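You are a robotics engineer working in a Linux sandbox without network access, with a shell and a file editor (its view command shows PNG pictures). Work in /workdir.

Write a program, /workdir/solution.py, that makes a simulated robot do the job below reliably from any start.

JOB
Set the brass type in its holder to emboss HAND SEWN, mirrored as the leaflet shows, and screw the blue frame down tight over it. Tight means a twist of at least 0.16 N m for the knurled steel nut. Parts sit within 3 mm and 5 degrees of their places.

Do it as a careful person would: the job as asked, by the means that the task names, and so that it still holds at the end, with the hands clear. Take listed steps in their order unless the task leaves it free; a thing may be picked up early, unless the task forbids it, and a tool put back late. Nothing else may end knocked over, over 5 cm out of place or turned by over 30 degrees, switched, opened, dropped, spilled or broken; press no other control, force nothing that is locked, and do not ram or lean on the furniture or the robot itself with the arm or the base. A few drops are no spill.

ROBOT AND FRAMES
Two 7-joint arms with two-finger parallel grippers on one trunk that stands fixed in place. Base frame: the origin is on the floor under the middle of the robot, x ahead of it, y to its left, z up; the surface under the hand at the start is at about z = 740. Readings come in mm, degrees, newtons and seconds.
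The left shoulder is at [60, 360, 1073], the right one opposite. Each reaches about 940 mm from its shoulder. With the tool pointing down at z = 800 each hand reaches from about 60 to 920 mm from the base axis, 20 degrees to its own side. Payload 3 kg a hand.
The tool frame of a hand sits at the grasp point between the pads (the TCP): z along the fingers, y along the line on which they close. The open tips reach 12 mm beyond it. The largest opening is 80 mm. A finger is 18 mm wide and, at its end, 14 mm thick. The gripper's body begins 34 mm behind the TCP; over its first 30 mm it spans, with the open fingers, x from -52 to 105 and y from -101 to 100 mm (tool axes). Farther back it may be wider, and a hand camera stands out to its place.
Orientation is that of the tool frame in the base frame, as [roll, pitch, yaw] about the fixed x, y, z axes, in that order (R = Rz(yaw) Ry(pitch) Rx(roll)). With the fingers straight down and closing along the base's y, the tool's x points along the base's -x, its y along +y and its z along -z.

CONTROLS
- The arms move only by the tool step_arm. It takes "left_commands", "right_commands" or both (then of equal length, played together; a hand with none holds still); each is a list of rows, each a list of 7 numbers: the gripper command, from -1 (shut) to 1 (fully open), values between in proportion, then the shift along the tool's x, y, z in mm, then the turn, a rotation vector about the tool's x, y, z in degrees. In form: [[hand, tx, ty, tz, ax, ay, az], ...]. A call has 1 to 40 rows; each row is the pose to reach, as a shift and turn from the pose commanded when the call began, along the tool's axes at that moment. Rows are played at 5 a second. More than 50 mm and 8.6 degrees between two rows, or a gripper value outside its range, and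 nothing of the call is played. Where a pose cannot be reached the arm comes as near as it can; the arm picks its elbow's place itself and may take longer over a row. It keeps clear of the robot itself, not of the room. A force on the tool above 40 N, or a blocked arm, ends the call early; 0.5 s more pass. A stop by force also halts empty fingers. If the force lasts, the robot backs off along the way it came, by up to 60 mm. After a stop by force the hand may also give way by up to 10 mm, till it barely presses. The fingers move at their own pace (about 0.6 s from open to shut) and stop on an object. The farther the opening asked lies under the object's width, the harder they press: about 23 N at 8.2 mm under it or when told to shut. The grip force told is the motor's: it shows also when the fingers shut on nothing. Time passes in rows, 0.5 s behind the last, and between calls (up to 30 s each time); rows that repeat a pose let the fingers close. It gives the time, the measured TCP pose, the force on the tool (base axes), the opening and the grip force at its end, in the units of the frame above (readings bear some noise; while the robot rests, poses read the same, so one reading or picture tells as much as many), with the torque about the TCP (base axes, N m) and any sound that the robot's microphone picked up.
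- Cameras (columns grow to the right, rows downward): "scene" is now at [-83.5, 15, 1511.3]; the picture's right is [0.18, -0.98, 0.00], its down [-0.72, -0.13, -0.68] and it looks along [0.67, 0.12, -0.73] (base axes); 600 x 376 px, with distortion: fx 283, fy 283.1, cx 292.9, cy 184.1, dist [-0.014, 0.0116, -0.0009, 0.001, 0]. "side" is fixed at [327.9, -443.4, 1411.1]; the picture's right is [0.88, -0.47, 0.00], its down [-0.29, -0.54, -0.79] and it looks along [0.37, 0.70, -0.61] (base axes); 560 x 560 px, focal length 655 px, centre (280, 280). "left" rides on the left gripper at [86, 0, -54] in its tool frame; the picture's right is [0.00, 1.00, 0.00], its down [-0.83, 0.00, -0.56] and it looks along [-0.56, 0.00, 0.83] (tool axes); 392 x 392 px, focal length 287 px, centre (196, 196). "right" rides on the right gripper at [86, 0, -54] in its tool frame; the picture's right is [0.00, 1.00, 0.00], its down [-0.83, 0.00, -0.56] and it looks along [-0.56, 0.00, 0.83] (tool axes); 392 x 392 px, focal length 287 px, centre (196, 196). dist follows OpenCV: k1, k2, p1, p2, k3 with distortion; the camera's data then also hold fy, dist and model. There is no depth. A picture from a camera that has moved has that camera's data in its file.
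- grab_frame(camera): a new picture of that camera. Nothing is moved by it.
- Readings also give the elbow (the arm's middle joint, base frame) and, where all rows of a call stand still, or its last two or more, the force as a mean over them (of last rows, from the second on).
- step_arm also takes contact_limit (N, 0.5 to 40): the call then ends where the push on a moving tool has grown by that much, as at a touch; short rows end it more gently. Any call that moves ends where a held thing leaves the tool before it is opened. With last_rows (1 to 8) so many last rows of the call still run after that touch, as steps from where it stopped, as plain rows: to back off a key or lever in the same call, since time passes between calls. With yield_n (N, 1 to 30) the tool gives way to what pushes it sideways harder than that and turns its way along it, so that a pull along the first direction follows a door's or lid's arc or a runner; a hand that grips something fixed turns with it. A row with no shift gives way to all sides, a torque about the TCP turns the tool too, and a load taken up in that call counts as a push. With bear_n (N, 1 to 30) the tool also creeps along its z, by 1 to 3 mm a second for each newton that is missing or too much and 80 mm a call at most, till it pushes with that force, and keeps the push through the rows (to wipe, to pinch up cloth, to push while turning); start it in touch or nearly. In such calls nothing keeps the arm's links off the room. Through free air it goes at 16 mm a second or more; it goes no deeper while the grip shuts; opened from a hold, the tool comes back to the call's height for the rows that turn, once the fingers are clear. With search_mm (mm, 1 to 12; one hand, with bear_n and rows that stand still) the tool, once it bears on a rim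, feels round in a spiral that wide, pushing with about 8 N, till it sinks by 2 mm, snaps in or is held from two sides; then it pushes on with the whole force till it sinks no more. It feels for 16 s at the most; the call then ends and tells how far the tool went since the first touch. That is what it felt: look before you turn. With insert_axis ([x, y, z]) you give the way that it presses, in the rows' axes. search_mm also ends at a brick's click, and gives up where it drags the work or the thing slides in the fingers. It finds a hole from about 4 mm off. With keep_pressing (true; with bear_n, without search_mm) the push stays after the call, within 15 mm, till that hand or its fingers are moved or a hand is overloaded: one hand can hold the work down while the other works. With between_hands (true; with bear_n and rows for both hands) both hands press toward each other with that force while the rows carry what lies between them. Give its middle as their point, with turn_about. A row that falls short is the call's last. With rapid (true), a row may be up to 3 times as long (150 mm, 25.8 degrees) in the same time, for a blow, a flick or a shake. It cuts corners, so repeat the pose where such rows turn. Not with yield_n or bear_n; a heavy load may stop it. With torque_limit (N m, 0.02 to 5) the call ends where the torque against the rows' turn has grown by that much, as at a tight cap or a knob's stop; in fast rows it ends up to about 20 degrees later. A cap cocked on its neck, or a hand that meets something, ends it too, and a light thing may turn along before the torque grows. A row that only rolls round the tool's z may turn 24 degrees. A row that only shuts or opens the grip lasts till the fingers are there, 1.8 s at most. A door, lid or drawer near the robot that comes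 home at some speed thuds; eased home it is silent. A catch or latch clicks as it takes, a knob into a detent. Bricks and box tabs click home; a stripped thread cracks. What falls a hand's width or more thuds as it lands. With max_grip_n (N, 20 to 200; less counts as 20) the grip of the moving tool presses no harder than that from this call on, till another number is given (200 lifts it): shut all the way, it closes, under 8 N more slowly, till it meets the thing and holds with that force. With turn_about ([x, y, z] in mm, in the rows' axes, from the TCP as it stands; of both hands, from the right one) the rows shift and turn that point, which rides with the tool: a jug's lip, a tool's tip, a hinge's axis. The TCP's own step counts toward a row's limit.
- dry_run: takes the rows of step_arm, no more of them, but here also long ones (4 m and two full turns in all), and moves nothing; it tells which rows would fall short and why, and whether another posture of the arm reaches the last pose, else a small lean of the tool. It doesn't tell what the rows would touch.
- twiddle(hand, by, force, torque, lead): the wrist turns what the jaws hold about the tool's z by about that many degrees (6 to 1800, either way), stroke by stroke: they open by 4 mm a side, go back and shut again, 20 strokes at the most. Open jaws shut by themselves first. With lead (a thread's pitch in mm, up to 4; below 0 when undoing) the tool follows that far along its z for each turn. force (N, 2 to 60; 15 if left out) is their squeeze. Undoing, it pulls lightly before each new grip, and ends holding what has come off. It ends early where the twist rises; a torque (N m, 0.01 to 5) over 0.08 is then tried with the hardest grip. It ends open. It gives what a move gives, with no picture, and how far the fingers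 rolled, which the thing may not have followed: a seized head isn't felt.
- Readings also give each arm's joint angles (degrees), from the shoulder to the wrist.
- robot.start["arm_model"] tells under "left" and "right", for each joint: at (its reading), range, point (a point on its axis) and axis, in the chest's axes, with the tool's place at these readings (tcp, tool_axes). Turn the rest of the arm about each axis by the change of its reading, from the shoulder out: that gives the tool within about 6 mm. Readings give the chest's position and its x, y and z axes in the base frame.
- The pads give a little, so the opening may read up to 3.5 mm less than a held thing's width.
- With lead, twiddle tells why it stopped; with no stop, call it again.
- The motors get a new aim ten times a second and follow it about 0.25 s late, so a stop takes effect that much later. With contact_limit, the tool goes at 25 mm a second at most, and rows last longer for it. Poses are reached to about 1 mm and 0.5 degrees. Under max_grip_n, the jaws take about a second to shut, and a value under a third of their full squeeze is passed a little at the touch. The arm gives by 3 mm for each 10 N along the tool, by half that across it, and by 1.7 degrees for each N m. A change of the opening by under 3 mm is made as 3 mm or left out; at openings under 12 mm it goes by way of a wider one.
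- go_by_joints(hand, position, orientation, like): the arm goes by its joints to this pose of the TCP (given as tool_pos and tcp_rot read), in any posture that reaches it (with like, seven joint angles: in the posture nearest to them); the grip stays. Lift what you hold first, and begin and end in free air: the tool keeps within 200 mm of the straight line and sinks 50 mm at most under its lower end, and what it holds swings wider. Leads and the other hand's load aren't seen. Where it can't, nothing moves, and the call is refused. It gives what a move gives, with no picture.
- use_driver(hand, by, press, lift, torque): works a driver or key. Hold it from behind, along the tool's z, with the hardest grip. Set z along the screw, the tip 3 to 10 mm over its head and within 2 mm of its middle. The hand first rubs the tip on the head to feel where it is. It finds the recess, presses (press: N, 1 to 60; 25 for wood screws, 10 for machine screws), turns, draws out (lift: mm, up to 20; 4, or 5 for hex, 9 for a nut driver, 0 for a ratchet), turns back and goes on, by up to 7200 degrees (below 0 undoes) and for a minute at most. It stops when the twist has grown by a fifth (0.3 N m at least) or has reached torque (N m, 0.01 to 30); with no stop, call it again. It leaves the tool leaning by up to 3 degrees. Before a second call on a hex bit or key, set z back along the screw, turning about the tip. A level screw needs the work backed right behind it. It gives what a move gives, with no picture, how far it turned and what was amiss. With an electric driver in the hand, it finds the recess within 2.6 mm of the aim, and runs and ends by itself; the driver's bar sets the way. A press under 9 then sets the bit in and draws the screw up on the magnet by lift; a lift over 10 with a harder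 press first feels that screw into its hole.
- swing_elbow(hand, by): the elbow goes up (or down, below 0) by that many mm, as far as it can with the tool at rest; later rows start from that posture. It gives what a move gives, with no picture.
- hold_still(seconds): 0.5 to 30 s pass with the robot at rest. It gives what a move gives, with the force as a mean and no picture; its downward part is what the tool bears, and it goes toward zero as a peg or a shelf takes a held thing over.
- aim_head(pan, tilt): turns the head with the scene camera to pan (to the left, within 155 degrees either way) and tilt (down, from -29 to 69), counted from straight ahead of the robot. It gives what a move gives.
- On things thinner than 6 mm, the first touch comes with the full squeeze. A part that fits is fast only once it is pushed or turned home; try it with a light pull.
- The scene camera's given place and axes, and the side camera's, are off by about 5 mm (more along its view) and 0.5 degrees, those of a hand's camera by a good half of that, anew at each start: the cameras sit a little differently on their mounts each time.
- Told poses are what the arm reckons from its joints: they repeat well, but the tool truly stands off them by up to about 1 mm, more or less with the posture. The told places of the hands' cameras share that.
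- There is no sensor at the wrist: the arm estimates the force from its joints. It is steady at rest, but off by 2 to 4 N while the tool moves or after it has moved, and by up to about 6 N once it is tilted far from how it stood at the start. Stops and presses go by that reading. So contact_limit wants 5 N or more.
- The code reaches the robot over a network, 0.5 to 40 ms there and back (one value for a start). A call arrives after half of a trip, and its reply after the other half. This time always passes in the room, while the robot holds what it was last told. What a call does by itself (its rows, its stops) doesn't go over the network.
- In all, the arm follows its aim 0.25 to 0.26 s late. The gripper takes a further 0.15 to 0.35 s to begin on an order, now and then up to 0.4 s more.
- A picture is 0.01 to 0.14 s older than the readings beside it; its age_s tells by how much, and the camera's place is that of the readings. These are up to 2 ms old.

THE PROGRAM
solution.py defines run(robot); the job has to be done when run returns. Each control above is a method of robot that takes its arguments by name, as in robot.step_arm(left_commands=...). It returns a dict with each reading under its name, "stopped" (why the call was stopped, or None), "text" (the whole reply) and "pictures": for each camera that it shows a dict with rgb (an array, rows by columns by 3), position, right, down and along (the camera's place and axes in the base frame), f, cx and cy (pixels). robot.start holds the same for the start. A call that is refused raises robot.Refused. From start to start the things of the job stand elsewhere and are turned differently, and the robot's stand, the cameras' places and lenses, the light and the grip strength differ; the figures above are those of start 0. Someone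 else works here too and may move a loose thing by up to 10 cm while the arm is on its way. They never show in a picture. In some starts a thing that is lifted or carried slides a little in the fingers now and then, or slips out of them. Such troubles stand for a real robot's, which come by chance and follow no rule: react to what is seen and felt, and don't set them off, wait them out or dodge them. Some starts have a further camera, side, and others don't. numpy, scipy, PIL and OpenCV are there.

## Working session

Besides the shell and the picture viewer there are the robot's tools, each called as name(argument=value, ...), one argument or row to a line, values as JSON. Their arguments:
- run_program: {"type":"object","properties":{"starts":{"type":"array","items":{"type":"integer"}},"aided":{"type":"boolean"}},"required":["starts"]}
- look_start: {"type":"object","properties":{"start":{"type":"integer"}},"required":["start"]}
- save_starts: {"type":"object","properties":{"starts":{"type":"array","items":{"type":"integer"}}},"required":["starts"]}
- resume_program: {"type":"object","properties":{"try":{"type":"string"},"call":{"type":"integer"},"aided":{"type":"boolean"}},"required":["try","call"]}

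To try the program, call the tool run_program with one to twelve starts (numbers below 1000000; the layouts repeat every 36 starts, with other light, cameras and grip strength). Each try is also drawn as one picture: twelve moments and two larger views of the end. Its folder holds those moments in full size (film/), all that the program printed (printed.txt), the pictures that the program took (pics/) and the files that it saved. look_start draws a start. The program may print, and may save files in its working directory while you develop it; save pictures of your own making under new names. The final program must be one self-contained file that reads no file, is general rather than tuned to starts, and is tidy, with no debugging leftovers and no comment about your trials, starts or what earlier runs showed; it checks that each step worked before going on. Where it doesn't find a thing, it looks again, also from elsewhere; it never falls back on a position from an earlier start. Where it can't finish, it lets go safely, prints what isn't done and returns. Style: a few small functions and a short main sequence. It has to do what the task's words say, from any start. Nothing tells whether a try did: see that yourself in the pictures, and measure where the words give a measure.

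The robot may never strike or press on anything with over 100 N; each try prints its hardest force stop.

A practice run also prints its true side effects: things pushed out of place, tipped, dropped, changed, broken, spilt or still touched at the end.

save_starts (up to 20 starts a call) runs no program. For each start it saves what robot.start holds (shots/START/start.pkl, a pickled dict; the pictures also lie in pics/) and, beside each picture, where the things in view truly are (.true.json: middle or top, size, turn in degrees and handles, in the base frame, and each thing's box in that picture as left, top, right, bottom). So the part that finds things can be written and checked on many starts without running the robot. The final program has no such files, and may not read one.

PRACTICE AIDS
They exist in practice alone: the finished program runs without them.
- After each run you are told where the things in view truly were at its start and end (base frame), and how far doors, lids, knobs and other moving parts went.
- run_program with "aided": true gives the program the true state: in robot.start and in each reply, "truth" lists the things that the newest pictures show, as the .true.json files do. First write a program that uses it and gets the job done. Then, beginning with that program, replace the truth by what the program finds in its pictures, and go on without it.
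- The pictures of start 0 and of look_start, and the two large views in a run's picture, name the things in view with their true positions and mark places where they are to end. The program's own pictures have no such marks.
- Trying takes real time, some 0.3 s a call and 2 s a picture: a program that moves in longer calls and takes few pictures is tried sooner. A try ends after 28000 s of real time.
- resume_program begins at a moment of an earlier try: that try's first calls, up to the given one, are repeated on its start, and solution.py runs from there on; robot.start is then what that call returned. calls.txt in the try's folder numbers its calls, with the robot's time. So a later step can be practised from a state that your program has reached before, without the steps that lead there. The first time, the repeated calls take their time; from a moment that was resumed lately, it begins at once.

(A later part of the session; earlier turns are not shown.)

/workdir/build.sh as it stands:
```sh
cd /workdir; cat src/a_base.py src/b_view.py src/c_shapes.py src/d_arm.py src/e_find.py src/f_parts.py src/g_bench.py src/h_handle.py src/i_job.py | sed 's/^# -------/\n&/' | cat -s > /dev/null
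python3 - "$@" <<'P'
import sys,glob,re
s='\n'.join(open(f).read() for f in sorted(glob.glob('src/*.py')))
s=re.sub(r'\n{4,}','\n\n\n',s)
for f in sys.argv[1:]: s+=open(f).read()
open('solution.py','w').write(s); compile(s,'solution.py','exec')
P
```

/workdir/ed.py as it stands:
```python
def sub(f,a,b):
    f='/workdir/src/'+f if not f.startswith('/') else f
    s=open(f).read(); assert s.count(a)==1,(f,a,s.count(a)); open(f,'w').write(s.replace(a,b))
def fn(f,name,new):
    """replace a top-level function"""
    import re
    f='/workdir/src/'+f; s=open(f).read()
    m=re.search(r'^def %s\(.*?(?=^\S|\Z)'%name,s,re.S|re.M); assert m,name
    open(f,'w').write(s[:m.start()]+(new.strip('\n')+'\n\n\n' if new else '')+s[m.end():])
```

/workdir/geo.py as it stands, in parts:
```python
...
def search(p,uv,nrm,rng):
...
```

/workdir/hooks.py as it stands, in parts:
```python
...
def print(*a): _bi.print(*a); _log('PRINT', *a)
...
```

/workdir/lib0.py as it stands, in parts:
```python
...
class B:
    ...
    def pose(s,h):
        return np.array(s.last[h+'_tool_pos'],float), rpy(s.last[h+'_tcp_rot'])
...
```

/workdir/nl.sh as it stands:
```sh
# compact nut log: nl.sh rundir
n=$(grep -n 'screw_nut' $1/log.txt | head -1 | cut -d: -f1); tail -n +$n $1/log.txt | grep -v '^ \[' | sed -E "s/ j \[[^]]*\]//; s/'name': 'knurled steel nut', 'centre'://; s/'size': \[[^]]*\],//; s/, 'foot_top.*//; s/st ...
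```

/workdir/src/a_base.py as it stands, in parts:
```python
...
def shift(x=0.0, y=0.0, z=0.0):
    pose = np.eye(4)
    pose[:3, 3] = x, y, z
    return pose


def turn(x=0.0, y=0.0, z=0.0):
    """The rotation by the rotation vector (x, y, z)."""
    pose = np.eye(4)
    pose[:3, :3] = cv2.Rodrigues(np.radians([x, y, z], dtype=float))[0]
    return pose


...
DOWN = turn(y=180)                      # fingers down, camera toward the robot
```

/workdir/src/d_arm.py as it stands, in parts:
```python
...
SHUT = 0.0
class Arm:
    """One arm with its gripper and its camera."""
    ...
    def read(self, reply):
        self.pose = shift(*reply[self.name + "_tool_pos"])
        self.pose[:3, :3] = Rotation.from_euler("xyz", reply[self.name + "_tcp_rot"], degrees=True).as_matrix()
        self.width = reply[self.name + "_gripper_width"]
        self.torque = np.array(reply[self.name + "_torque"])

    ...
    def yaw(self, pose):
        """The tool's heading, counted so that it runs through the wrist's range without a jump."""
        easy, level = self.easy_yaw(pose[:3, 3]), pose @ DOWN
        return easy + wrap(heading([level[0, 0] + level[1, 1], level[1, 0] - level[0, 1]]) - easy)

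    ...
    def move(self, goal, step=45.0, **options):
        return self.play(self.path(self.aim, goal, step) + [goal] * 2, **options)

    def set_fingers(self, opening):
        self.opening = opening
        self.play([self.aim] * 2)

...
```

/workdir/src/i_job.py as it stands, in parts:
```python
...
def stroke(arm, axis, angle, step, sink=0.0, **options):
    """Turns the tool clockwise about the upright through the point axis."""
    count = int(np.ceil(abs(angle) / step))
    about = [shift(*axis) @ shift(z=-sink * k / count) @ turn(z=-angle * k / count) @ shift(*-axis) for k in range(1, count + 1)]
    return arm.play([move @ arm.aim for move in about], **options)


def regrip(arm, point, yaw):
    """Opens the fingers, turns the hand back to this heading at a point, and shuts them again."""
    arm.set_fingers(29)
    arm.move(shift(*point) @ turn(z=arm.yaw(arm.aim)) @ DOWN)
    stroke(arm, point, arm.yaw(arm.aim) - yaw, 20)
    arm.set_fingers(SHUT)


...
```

View /workdir/runs/016_start37/film.png

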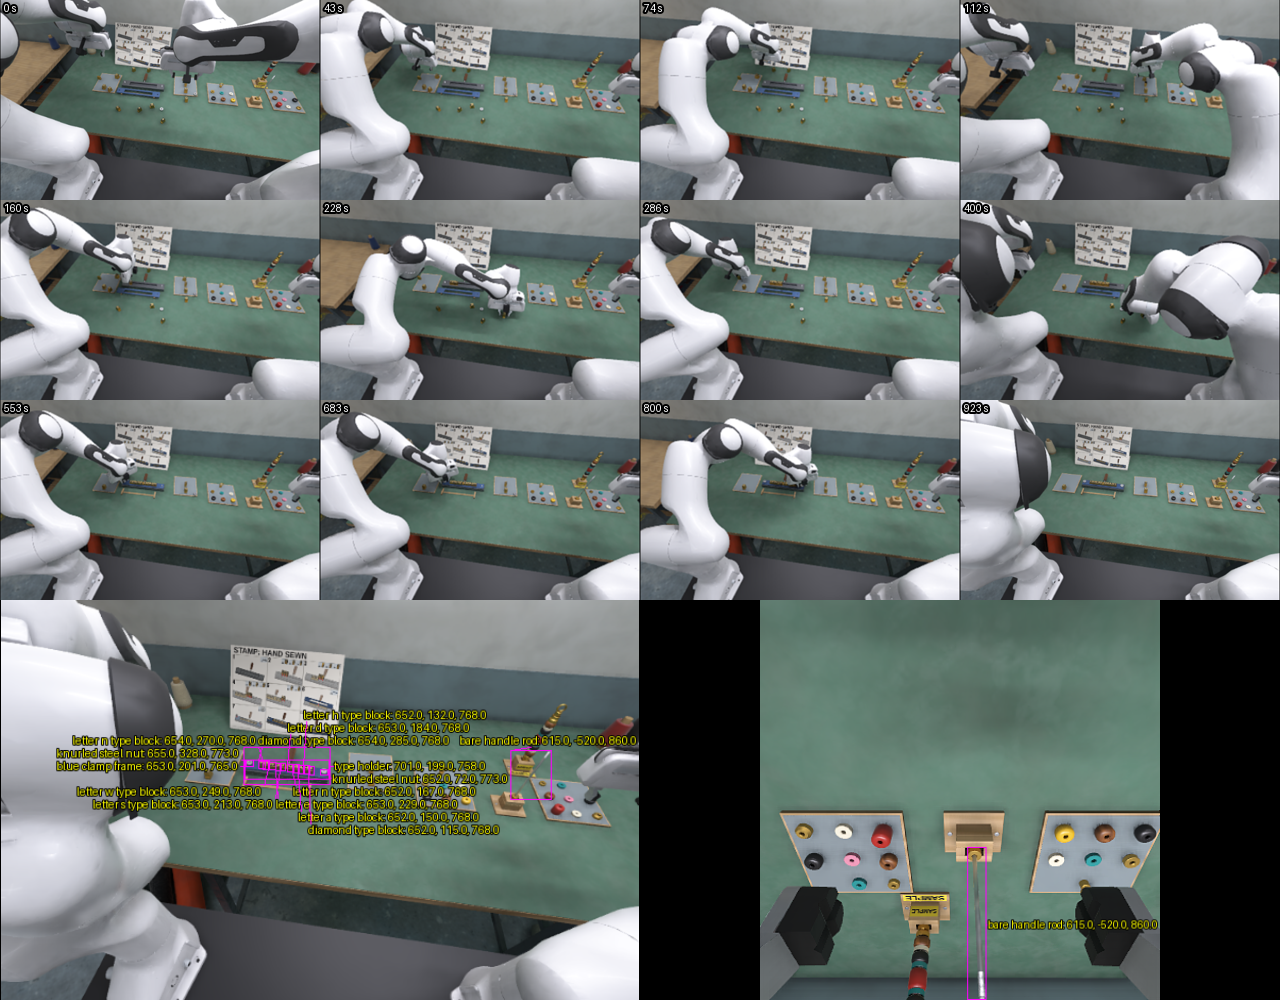

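```bash
cd /workdir
cat > x1.py <<'E'

def run(robot):
    arm=Arm(robot,'left'); arm.opening=SHUT
    f=open('out.txt','w')
    def P(*a): _bi.print(*a,file=f,flush=True)
    def meas(tag,n=14,pic=True):
        T=[]
        for _ in range(n):
            r=robot.hold_still(seconds=0.5); T.append(r['left_torque'][2])
        arm.read(r); y=''
        if pic:
            t=robot.grab_frame(camera='left')['truth']
            y=[(x['yaw'],x['centre']) for x in t if 'nut' in x['name'] and abs(x['centre'][1]-328)<9]
        P(tag,'cmd %.2f'%arm.yaw(arm.aim),'is %.2f'%arm.yaw(arm.pose),'Tz %.3f +- %.3f'%(np.mean(T),np.std(T)/np.sqrt(n)),'first %.2f'%T[0],y,r['left_grasp_force'],r['left_gripper_width'])
    axis=arm.pose[:3,3].copy(); axis[:2]=655.0,328.0
    y0=arm.yaw(arm.aim)
    meas('start')
    stroke(arm,axis,80,16); meas('80')
    for k in range(13):
        stroke(arm,axis,6,2); meas('+6')
    arm.set_fingers(29); meas('open',pic=False)
    stroke(arm,axis,-60,20); stroke(arm,axis,12,2); meas('open turned',pic=False)
    for k in range(2): stroke(arm,axis,6,2); meas('open +6',pic=False)
    arm.set_fingers(SHUT); meas('shut')
    for k in range(8):
        stroke(arm,axis,1,1); meas('+1')
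    arm.set_fingers(29); meas('open',pic=False)
E
bash build.sh hooks.py x1.py
```

```text
(no output)
```

resume_program(
  try="016_start37",
  call=417,
  aided=true,
)

```text
start 37: the program ran to its end; ended at 1074 s after 459 calls; force stops 0; side effects: none; picture: runs/017_start37/film.png
truly, at the start (base frame, mm): type holder middle [703.0, 200.0, 758.0], turned -90.0 degrees; diamond type block middle [450.0, 182.0, 756.0], turned 54.0 degrees; letter n type block middle [810.0, 305.0, 756.0], turned 49.0 degrees; letter w type block middle [710.0, 402.0, 764.0], turned -13.0 degrees; letter e type block middle [822.0, 191.0, 756.0], turned 57.0 degrees; letter s type block middle [439.0, 311.0, 756.0], turned -31.0 degrees; blank space block middle [678.0, 524.0, 761.0], turned 164.0 degrees; letter d type block middle [571.0, -94.0, 756.0], turned 94.0 degrees; letter n type block middle [578.0, 409.0, 764.0], turned 63.0 degrees; letter a type block middle [755.0, -77.0, 764.0], turned 163.0 degrees; letter h type block middle [488.0, 112.0, 756.0], turned -161.0 degrees; diamond type block middle [393.0, 34.0, 756.0], turned 53.0 degrees; blue clamp frame middle [585.0, 219.0, 756.0], turned -90.0 degrees; knurled steel nut middle [627.0, -151.0, 753.0], turned 74.0 degrees; knurled steel nut middle [479.0, 52.0, 745.0], turned 57.0 degrees; letter b type block middle [595.0, 455.0, 764.0], turned -90.0 degrees
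truly, at the end (base frame, mm): type holder middle [702.0, 200.0, 758.0], turned -90.0 degrees; diamond type block middle [654.0, 285.0, 768.0], turned -90.0 degrees; letter n type block middle [654.0, 167.0, 768.0], turned -90.0 degrees; letter w type block middle [654.0, 249.0, 768.0], turned -90.0 degrees; letter e type block middle [655.0, 229.0, 768.0], turned -90.0 degrees; letter s type block middle [654.0, 213.0, 768.0], turned -90.0 degrees; blank space block middle [655.0, 199.0, 765.0], turned 90.0 degrees; letter d type block middle [655.0, 184.0, 768.0], turned -90.0 degrees; letter n type block middle [654.0, 270.0, 768.0], turned -90.0 degrees; letter a type block middle [655.0, 150.0, 768.0], turned -90.0 degrees; letter h type block middle [655.0, 132.0, 768.0], turned -90.0 degrees; diamond type block middle [655.0, 115.0, 768.0], turned -90.0 degrees; blue clamp frame middle [655.0, 201.0, 765.0], turned -90.0 degrees; knurled steel nut middle [627.0, -151.0, 753.0], turned 75.0 degrees; knurled steel nut middle [655.0, 328.0, 773.0], turned 162.0 degrees; type board middle [655.0, 455.0, 744.0], turned -90.0 degrees
```

```bash
cd /workdir && cat $(ls -d runs/*_start37 | tail -1)/out.txt
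```

```text
start cmd 37.40 is 37.40 Tz 0.108 +- 0.001 first 0.11 [(-63.0, [655.0, 328.0, 774.0])] 25.3 20.8
80 cmd -42.60 is -42.60 Tz 0.067 +- 0.006 first 0.03 [(-143.0, [655.0, 328.0, 774.0])] 24.7 20.8
+6 cmd -48.60 is -48.80 Tz -0.114 +- 0.002 first -0.13 [(-149.0, [655.0, 328.0, 774.0])] 24.6 20.8
+6 cmd -54.60 is -54.50 Tz -0.001 +- 0.003 first -0.03 [(-155.0, [655.0, 328.0, 774.0])] 25.0 20.8
+6 cmd -60.60 is -60.80 Tz -0.011 +- 0.002 first -0.02 [(-162.0, [655.0, 328.0, 774.0])] 24.7 20.8
+6 cmd -66.60 is -66.50 Tz -0.049 +- 0.003 first -0.07 [(-168.0, [655.0, 328.0, 774.0])] 25.2 20.8
+6 cmd -72.60 is -72.80 Tz -0.024 +- 0.004 first -0.05 [(-174.0, [655.0, 328.0, 774.0])] 25.6 20.7
+6 cmd -78.60 is -78.70 Tz -0.089 +- 0.005 first -0.08 [(179.0, [655.0, 328.0, 773.0])] 25.6 20.7
+6 cmd -84.60 is -84.70 Tz 0.076 +- 0.005 first 0.06 [(173.0, [655.0, 328.0, 773.0])] 24.8 20.6
+6 cmd -90.60 is -90.40 Tz 0.137 +- 0.006 first 0.17 [(167.0, [655.0, 328.0, 773.0])] 24.1 20.7
+6 cmd -96.60 is -96.60 Tz 0.025 +- 0.007 first 0.06 [(163.0, [655.0, 328.0, 773.0])] 24.5 20.8
+6 cmd -102.60 is -102.80 Tz 0.094 +- 0.002 first 0.11 [(162.0, [655.0, 328.0, 773.0])] 24.9 21.1
+6 cmd -108.60 is -108.70 Tz 0.009 +- 0.008 first 0.10 [(162.0, [655.0, 328.0, 773.0])] 25.2 21.2
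+6 cmd -114.60 is -114.80 Tz -0.168 +- 0.004 first -0.13 [(163.0, [655.0, 328.0, 773.0])] 25.3 21.0
+6 cmd -120.60 is -121.10 Tz 0.029 +- 0.005 first 0.07 [(163.0, [655.0, 328.0, 773.0])] 25.1 20.6
open cmd -120.60 is -120.90 Tz -0.001 +- 0.002 first 0.02  0.0 28.6
open turned cmd -72.60 is -72.90 Tz -0.153 +- 0.002 first -0.15  0.1 28.6
open +6 cmd -78.60 is -78.80 Tz -0.109 +- 0.002 first -0.11  0.0 28.6
open +6 cmd -84.60 is -84.70 Tz 0.054 +- 0.003 first 0.07  0.2 28.6
shut cmd -84.60 is -84.80 Tz -0.044 +- 0.010 first 0.01 [(164.0, [654.0, 328.0, 773.0])] 25.3 20.5
+1 cmd -85.60 is -85.90 Tz 0.016 +- 0.015 first 0.11 [(164.0, [654.0, 328.0, 773.0])] 24.9 20.5
+1 cmd -86.60 is -86.90 Tz 0.044 +- 0.011 first 0.13 [(164.0, [654.0, 328.0, 773.0])] 25.2 20.5
+1 cmd -87.60 is -87.70 Tz 0.060 +- 0.013 first 0.18 [(164.0, [654.0, 328.0, 773.0])] 24.9 20.5
+1 cmd -88.60 is -88.60 Tz 0.092 +- 0.011 first 0.20 [(164.0, [654.0, 328.0, 773.0])] 25.4 20.5
+1 cmd -89.60 is -89.70 Tz 0.129 +- 0.008 first 0.18 [(164.0, [654.0, 328.0, 773.0])] 24.9 20.5
+1 cmd -90.60 is -90.60 Tz 0.132 +- 0.013 first 0.28 [(163.0, [655.0, 328.0, 773.0])] 25.0 20.5
+1 cmd -91.60 is -91.40 Tz 0.172 +- 0.011 first 0.29 [(163.0, [655.0, 328.0, 773.0])] 24.5 20.5
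+1 cmd -92.60 is -92.60 Tz 0.154 +- 0.013 first 0.26 [(162.0, [655.0, 328.0, 773.0])] 24.7 20.5
open cmd -92.60 is -93.00 Tz -0.011 +- 0.002 first -0.02  0.2 28.5
```

```bash
cd /workdir && python3 - <<'E'
import re
L=[l for l in open('runs/016_start37/log.txt') if float(l.split()[0] if l.split()[0][0].isdigit() else 0)>517]
R=[]
for l in L:
    m=re.search(r'\. l (\d+) .*Tz (\S+) w (\S+) (\S+)',l)
    if m: R.append((int(m[1]),float(m[2]),float(m[3]),float(m[4]),l.split()[0]))
    m=re.search(r"pic \d+.*'yaw': (\S+),",l)
    if m: R[-1]+=(m[1],)
for p,a,b in zip(R,R[1:],R[2:]):
    if a[3]>20 and b[3]<3 and b[0]==2: print(a[4],'rows',a[0],'shut %.2f end %.2f open %.2f  net %.2f'%(p[1],a[1],b[1],a[1]-b[1]),a[5:])
E
```

```text
526.0 rows 10 shut -0.09 end 0.03 open 0.02  net 0.01 ('-169.0',)
534.9 rows 10 shut 0.01 end -0.03 open -0.04  net 0.01 ('20.0',)
544.1 rows 10 shut -0.07 end 0.06 open 0.09  net -0.03 ('-151.0',)
553.3 rows 10 shut -0.03 end -0.03 open -0.06  net 0.03 ('45.0',)
562.0 rows 10 shut -0.03 end -0.01 open -0.11  net 0.10 ('-127.0',)
570.6 rows 10 shut 0.11 end -0.06 open -0.05  net -0.01 ('62.0',)
579.4 rows 10 shut 0.04 end 0.00 open 0.02  net -0.02 ('-107.0',)
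588.5 rows 10 shut 0.03 end -0.01 open 0.09  net -0.10 ('83.0',)
597.8 rows 10 shut 0.06 end 0.13 open 0.12  net 0.01 ('-89.0',)
606.8 rows 10 shut 0.21 end 0.02 open -0.05  net 0.07 ('101.0',)
616.0 rows 10 shut -0.13 end 0.04 open 0.01  net 0.03 ('-63.0',)
625.3 rows 10 shut 0.10 end 0.29 open 0.04  net 0.25 ('160.0',)
633.9 rows 10 shut 0.08 end 0.16 open 0.15  net 0.01 ('160.0',)
642.6 rows 10 shut 0.03 end 0.13 open -0.06  net 0.19 ('159.0',)
651.4 rows 10 shut 0.08 end 0.19 open -0.07  net 0.26 ('159.0',)
660.1 rows 10 shut 0.01 end 0.20 open 0.02  net 0.18 ('159.0',)
669.2 rows 10 shut 0.10 end 0.07 open -0.17  net 0.24 ('159.0',)
675.6 rows 6 shut 0.13 end 0.17 open -0.02  net 0.19 ('158.0',)
681.7 rows 6 shut 0.00 end 0.16 open 0.00  net 0.16 ('157.0',)
688.1 rows 6 shut 0.05 end 0.20 open 0.12  net 0.08 ('157.0',)
694.2 rows 6 shut 0.04 end 0.07 open 0.02  net 0.05 ('157.0',)
700.6 rows 6 shut -0.02 end 0.26 open -0.14  net 0.40 ('157.0',)
725.0 rows 1 shut 0.05 end 0.04 open 0.03  net 0.01 ()
734.1 rows 10 shut 0.12 end -0.08 open -0.11  net 0.03 ('-119.0',)
743.3 rows 10 shut -0.01 end 0.13 open 0.11  net 0.02 ('69.0',)
752.0 rows 10 shut -0.01 end -0.01 open 0.03  net -0.04 ('-101.0',)
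761.1 rows 10 shut -0.08 end 0.15 open 0.14  net 0.01 ('95.0',)
770.3 rows 10 shut -0.08 end 0.06 open 0.07  net -0.01 ('-81.0',)
779.4 rows 10 shut -0.04 end 0.08 open 0.05  net 0.03 ('107.0',)
788.6 rows 10 shut -0.12 end -0.02 open -0.01  net -0.01 ('-62.0',)
797.7 rows 10 shut -0.02 end -0.08 open -0.06  net -0.02 ('131.0',)
806.9 rows 10 shut -0.03 end -0.12 open 0.00  net -0.12 ('-46.0',)
815.9 rows 10 shut 0.08 end 0.06 open 0.04  net 0.02 ('142.0',)
824.9 rows 10 shut -0.03 end 0.08 open 0.10  net -0.02 ('-29.0',)
833.9 rows 10 shut 0.07 end 0.13 open -0.02  net 0.15 ('-174.0',)
842.6 rows 10 shut -0.18 end 0.21 open 0.04  net 0.17 ('-175.0',)
852.1 rows 10 shut -0.01 end 0.20 open 0.13  net 0.07 ('-175.0',)
861.3 rows 10 shut -0.14 end 0.17 open 0.00  net 0.17 ('-175.0',)
870.4 rows 10 shut 0.12 end 0.08 open -0.06  net 0.14 ('-175.0',)
879.3 rows 10 shut -0.07 end 0.12 open -0.01  net 0.13 ('-176.0',)
885.9 rows 6 shut -0.01 end 0.19 open -0.05  net 0.24 ('-176.0',)
892.3 rows 6 shut 0.02 end 0.06 open 0.03  net 0.03 ('-176.0',)
898.9 rows 6 shut 0.07 end 0.22 open 0.04  net 0.18 ('-176.0',)
905.3 rows 6 shut -0.03 end 0.28 open 0.06  net 0.22 ('-176.0',)
912.0 rows 6 shut 0.31 end 0.10 open -0.04  net 0.14 ('-176.0',)
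```

```bash
cd /workdir
cat > x1.py <<'E'

def run(robot):
    arm=Arm(robot,'left'); arm.opening=SHUT
    f=open('out.txt','w')
    def P(*a): _bi.print(*a,file=f,flush=True)
    def meas(tag):
        r=robot.grab_frame(camera='left'); t=r['truth']
        P(tag,'yaw %.1f'%arm.yaw(arm.pose),arm.pose[:3,3],'Tz',arm.torque[2],[(x['yaw'],x['centre']) for x in t if 'nut' in x['name'] and abs(x['centre'][1]-328)<9],[(x['yaw'],x['centre']) for x in t if 'holder' in x['name']],arm.width)
    axis=arm.pose[:3,3].copy(); axis[:2]=655.0,328.0
    stroke(arm,axis,100,16); meas('100')
    point=np.r_[axis[:2],781.8]
    for tq in (0.12,0.16,0.2,0.25,0.35):
        arm.set_fingers(29); arm.move(shift(*point)@turn(z=arm.yaw(arm.aim))@DOWN); stroke(arm,point,arm.yaw(arm.aim)+20,20)
        r=robot.twiddle(hand='left',by=90,torque=tq,lead=0.9,force=15); arm.read(r); arm.aim=arm.pose
        P(r['stopped'],'||',[l for l in r['text'].split('\n') if not l.startswith(('left_','right_','chest','head'))][:4])
        meas('twiddle %s'%tq)
    for ang,step in ((12,2),)*3+((24,24),)*3+((10,5),)*3+((8,1),)*3+((48,24),)*2:
        regrip(arm,point,-20); t0=arm.torque[2]; stroke(arm,axis,ang,step); meas('twist %s %s t0 %.2f'%(ang,step,t0))
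    arm.set_fingers(29); meas('open')
E
bash build.sh hooks.py x1.py
```

```text
(no output)
```

resume_program(
  try="016_start37",
  call=417,
  aided=true,
)

```text
start 37: the program ran to its end; ended at 788 s after 113 calls; force stops 0; side effects: none; picture: runs/018_start37/film.png
truly, at the start (base frame, mm): type holder middle [703.0, 200.0, 758.0], turned -90.0 degrees; diamond type block middle [450.0, 182.0, 756.0], turned 54.0 degrees; letter n type block middle [810.0, 305.0, 756.0], turned 49.0 degrees; letter w type block middle [710.0, 402.0, 764.0], turned -13.0 degrees; letter e type block middle [822.0, 191.0, 756.0], turned 57.0 degrees; letter s type block middle [439.0, 311.0, 756.0], turned -31.0 degrees; blank space block middle [678.0, 524.0, 761.0], turned 164.0 degrees; letter d type block middle [571.0, -94.0, 756.0], turned 94.0 degrees; letter n type block middle [578.0, 409.0, 764.0], turned 63.0 degrees; letter a type block middle [755.0, -77.0, 764.0], turned 163.0 degrees; letter h type block middle [488.0, 112.0, 756.0], turned -161.0 degrees; diamond type block middle [393.0, 34.0, 756.0], turned 53.0 degrees; blue clamp frame middle [585.0, 219.0, 756.0], turned -90.0 degrees; knurled steel nut middle [627.0, -151.0, 753.0], turned 74.0 degrees; knurled steel nut middle [479.0, 52.0, 745.0], turned 57.0 degrees; letter b type block middle [595.0, 455.0, 764.0], turned -90.0 degrees
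truly, at the end (base frame, mm): type holder middle [702.0, 200.0, 758.0], turned -90.0 degrees; diamond type block middle [654.0, 285.0, 768.0], turned -90.0 degrees; letter n type block middle [654.0, 167.0, 768.0], turned -90.0 degrees; letter w type block middle [654.0, 249.0, 768.0], turned -90.0 degrees; letter e type block middle [655.0, 229.0, 768.0], turned -90.0 degrees; letter s type block middle [654.0, 213.0, 768.0], turned -90.0 degrees; letter d type block middle [655.0, 184.0, 768.0], turned -90.0 degrees; letter n type block middle [654.0, 270.0, 768.0], turned -90.0 degrees; letter a type block middle [655.0, 150.0, 768.0], turned -90.0 degrees; letter h type block middle [655.0, 132.0, 768.0], turned -90.0 degrees; diamond type block middle [655.0, 115.0, 768.0], turned -90.0 degrees; blue clamp frame middle [655.0, 201.0, 765.0], turned -90.0 degrees; knurled steel nut middle [627.0, -151.0, 753.0], turned 75.0 degrees; knurled steel nut middle [654.0, 328.0, 773.0], turned 160.0 degrees; type board middle [655.0, 455.0, 744.0], turned -90.0 degrees; frame rest middle [585.0, 219.0, 747.0], turned -90.0 degrees
```

```bash
cd /workdir && cut -c1-520 $(ls -d runs/*_start37 | tail -1)/out.txt
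```

```text
100 yaw -62.8 [654.6 328.6 781.6] Tz -0.04 [(-163.0, [655.0, 328.0, 774.0])] [(-90.0, [702.0, 200.0, 758.0])] 20.8
the twist at the wrist rose to the torque asked for || ['time: 640.3', 'fingers rolled: 21.0', 'strokes: 2', 'stopped: the twist at the wrist rose to the torque asked for']
twiddle 0.12 yaw -46.1 [654.7 328.1 781.9] Tz -0.16 [(170.0, [655.0, 328.0, 773.0])] [(-90.0, [702.0, 200.0, 758.0])] 32.6
the twist at the wrist rose to the torque asked for || ['time: 659.3', 'fingers rolled: 63.0', 'strokes: 3', 'stopped: the twist at the wrist rose to the torque asked for']
twiddle 0.16 yaw -89.8 [654.8 328.9 782.2] Tz 0.0 [(163.0, [655.0, 328.0, 773.0])] [(-90.0, [702.0, 200.0, 758.0])] 33.5
the twist at the wrist rose to the torque asked for || ['time: 678.5', 'fingers rolled: 63.0', 'strokes: 3', 'stopped: the twist at the wrist rose to the torque asked for']
twiddle 0.2 yaw -93.2 [654.5 327.8 782. ] Tz -0.14 [(163.0, [654.0, 328.0, 773.0])] [(-90.0, [702.0, 200.0, 758.0])] 32.7
None || ['time: 690.6', 'fingers rolled: 90.0', 'strokes: 2']
twiddle 0.25 yaw -110.1 [654.7 328.  782.3] Tz -0.07 [(163.0, [654.0, 328.0, 773.0])] [(-90.0, [702.0, 200.0, 758.0])] 33.3
None || ['time: 702.3', 'fingers rolled: 90.0', 'strokes: 2']
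twiddle 0.35 yaw -110.1 [654.2 327.8 781.2] Tz -0.14 [(163.0, [654.0, 328.0, 773.0])] [(-90.0, [702.0, 200.0, 758.0])] 33.3
twist 12 2 t0 0.09 yaw -31.4 [655.1 328.  782.3] Tz 0.22 [(162.0, [654.0, 328.0, 773.0])] [(-90.0, [702.0, 200.0, 758.0])] 21.1
twist 12 2 t0 -0.07 yaw -31.7 [655.1 328.  782.3] Tz 0.22 [(161.0, [654.0, 328.0, 773.0])] [(-90.0, [702.0, 200.0, 758.0])] 21.1
twist 12 2 t0 -0.08 yaw -31.5 [654.8 328.  782.2] Tz 0.15 [(161.0, [654.0, 328.0, 773.0])] [(-90.0, [702.0, 200.0, 758.0])] 21.1
twist 24 24 t0 -0.01 yaw -43.9 [654.8 327.9 782.2] Tz 0.02 [(161.0, [654.0, 328.0, 773.0])] [(-90.0, [702.0, 200.0, 758.0])] 21.1
twist 24 24 t0 0.13 yaw -43.9 [654.4 328.1 782.1] Tz -0.2 [(161.0, [654.0, 328.0, 773.0])] [(-90.0, [702.0, 200.0, 758.0])] 21.1
twist 24 24 t0 -0.05 yaw -43.7 [655.1 327.4 782.1] Tz 0.11 [(161.0, [654.0, 328.0, 773.0])] [(-90.0, [702.0, 200.0, 758.0])] 21.2
twist 10 5 t0 -0.07 yaw -29.6 [654.7 327.9 782.2] Tz 0.13 [(161.0, [654.0, 328.0, 773.0])] [(-90.0, [702.0, 200.0, 758.0])] 21.0
twist 10 5 t0 -0.06 yaw -29.5 [654.8 328.  782.2] Tz 0.18 [(161.0, [654.0, 328.0, 773.0])] [(-90.0, [702.0, 200.0, 758.0])] 21.0
twist 10 5 t0 -0.01 yaw -29.4 [654.6 327.9 782.1] Tz 0.26 [(161.0, [654.0, 328.0, 773.0])] [(-90.0, [702.0, 200.0, 758.0])] 21.0
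twist 8 1 t0 -0.05 yaw -27.4 [654.9 327.9 782.1] Tz 0.28 [(160.0, [654.0, 328.0, 773.0])] [(-90.0, [702.0, 200.0, 758.0])] 20.8
twist 8 1 t0 0.01 yaw -27.4 [655.  327.9 782.1] Tz 0.19 [(160.0, [654.0, 328.0, 773.0])] [(-90.0, [702.0, 200.0, 758.0])] 20.8
twist 8 1 t0 -0.05 yaw -27.5 [654.9 327.9 782.1] Tz 0.16 [(160.0, [654.0, 328.0, 773.0])] [(-90.0, [702.0, 200.0, 758.0])] 20.8
twist 48 24 t0 -0.10 yaw -67.6 [654.6 328.1 782.1] Tz 0.27 [(160.0, [654.0, 328.0, 773.0])] [(-90.0, [702.0, 200.0, 758.0])] 21.1
twist 48 24 t0 0.03 yaw -67.8 [654.4 328.2 782. ] Tz 0.2 [(160.0, [654.0, 328.0, 773.0])] [(-90.0, [702.0, 200.0, 758.0])] 21.2
open yaw -67.9 [655.5 328.4 781.9] Tz 0.08 [(160.0, [654.0, 328.0, 773.0])] [(-90.0, [702.0, 200.0, 758.0])] 29.1
```

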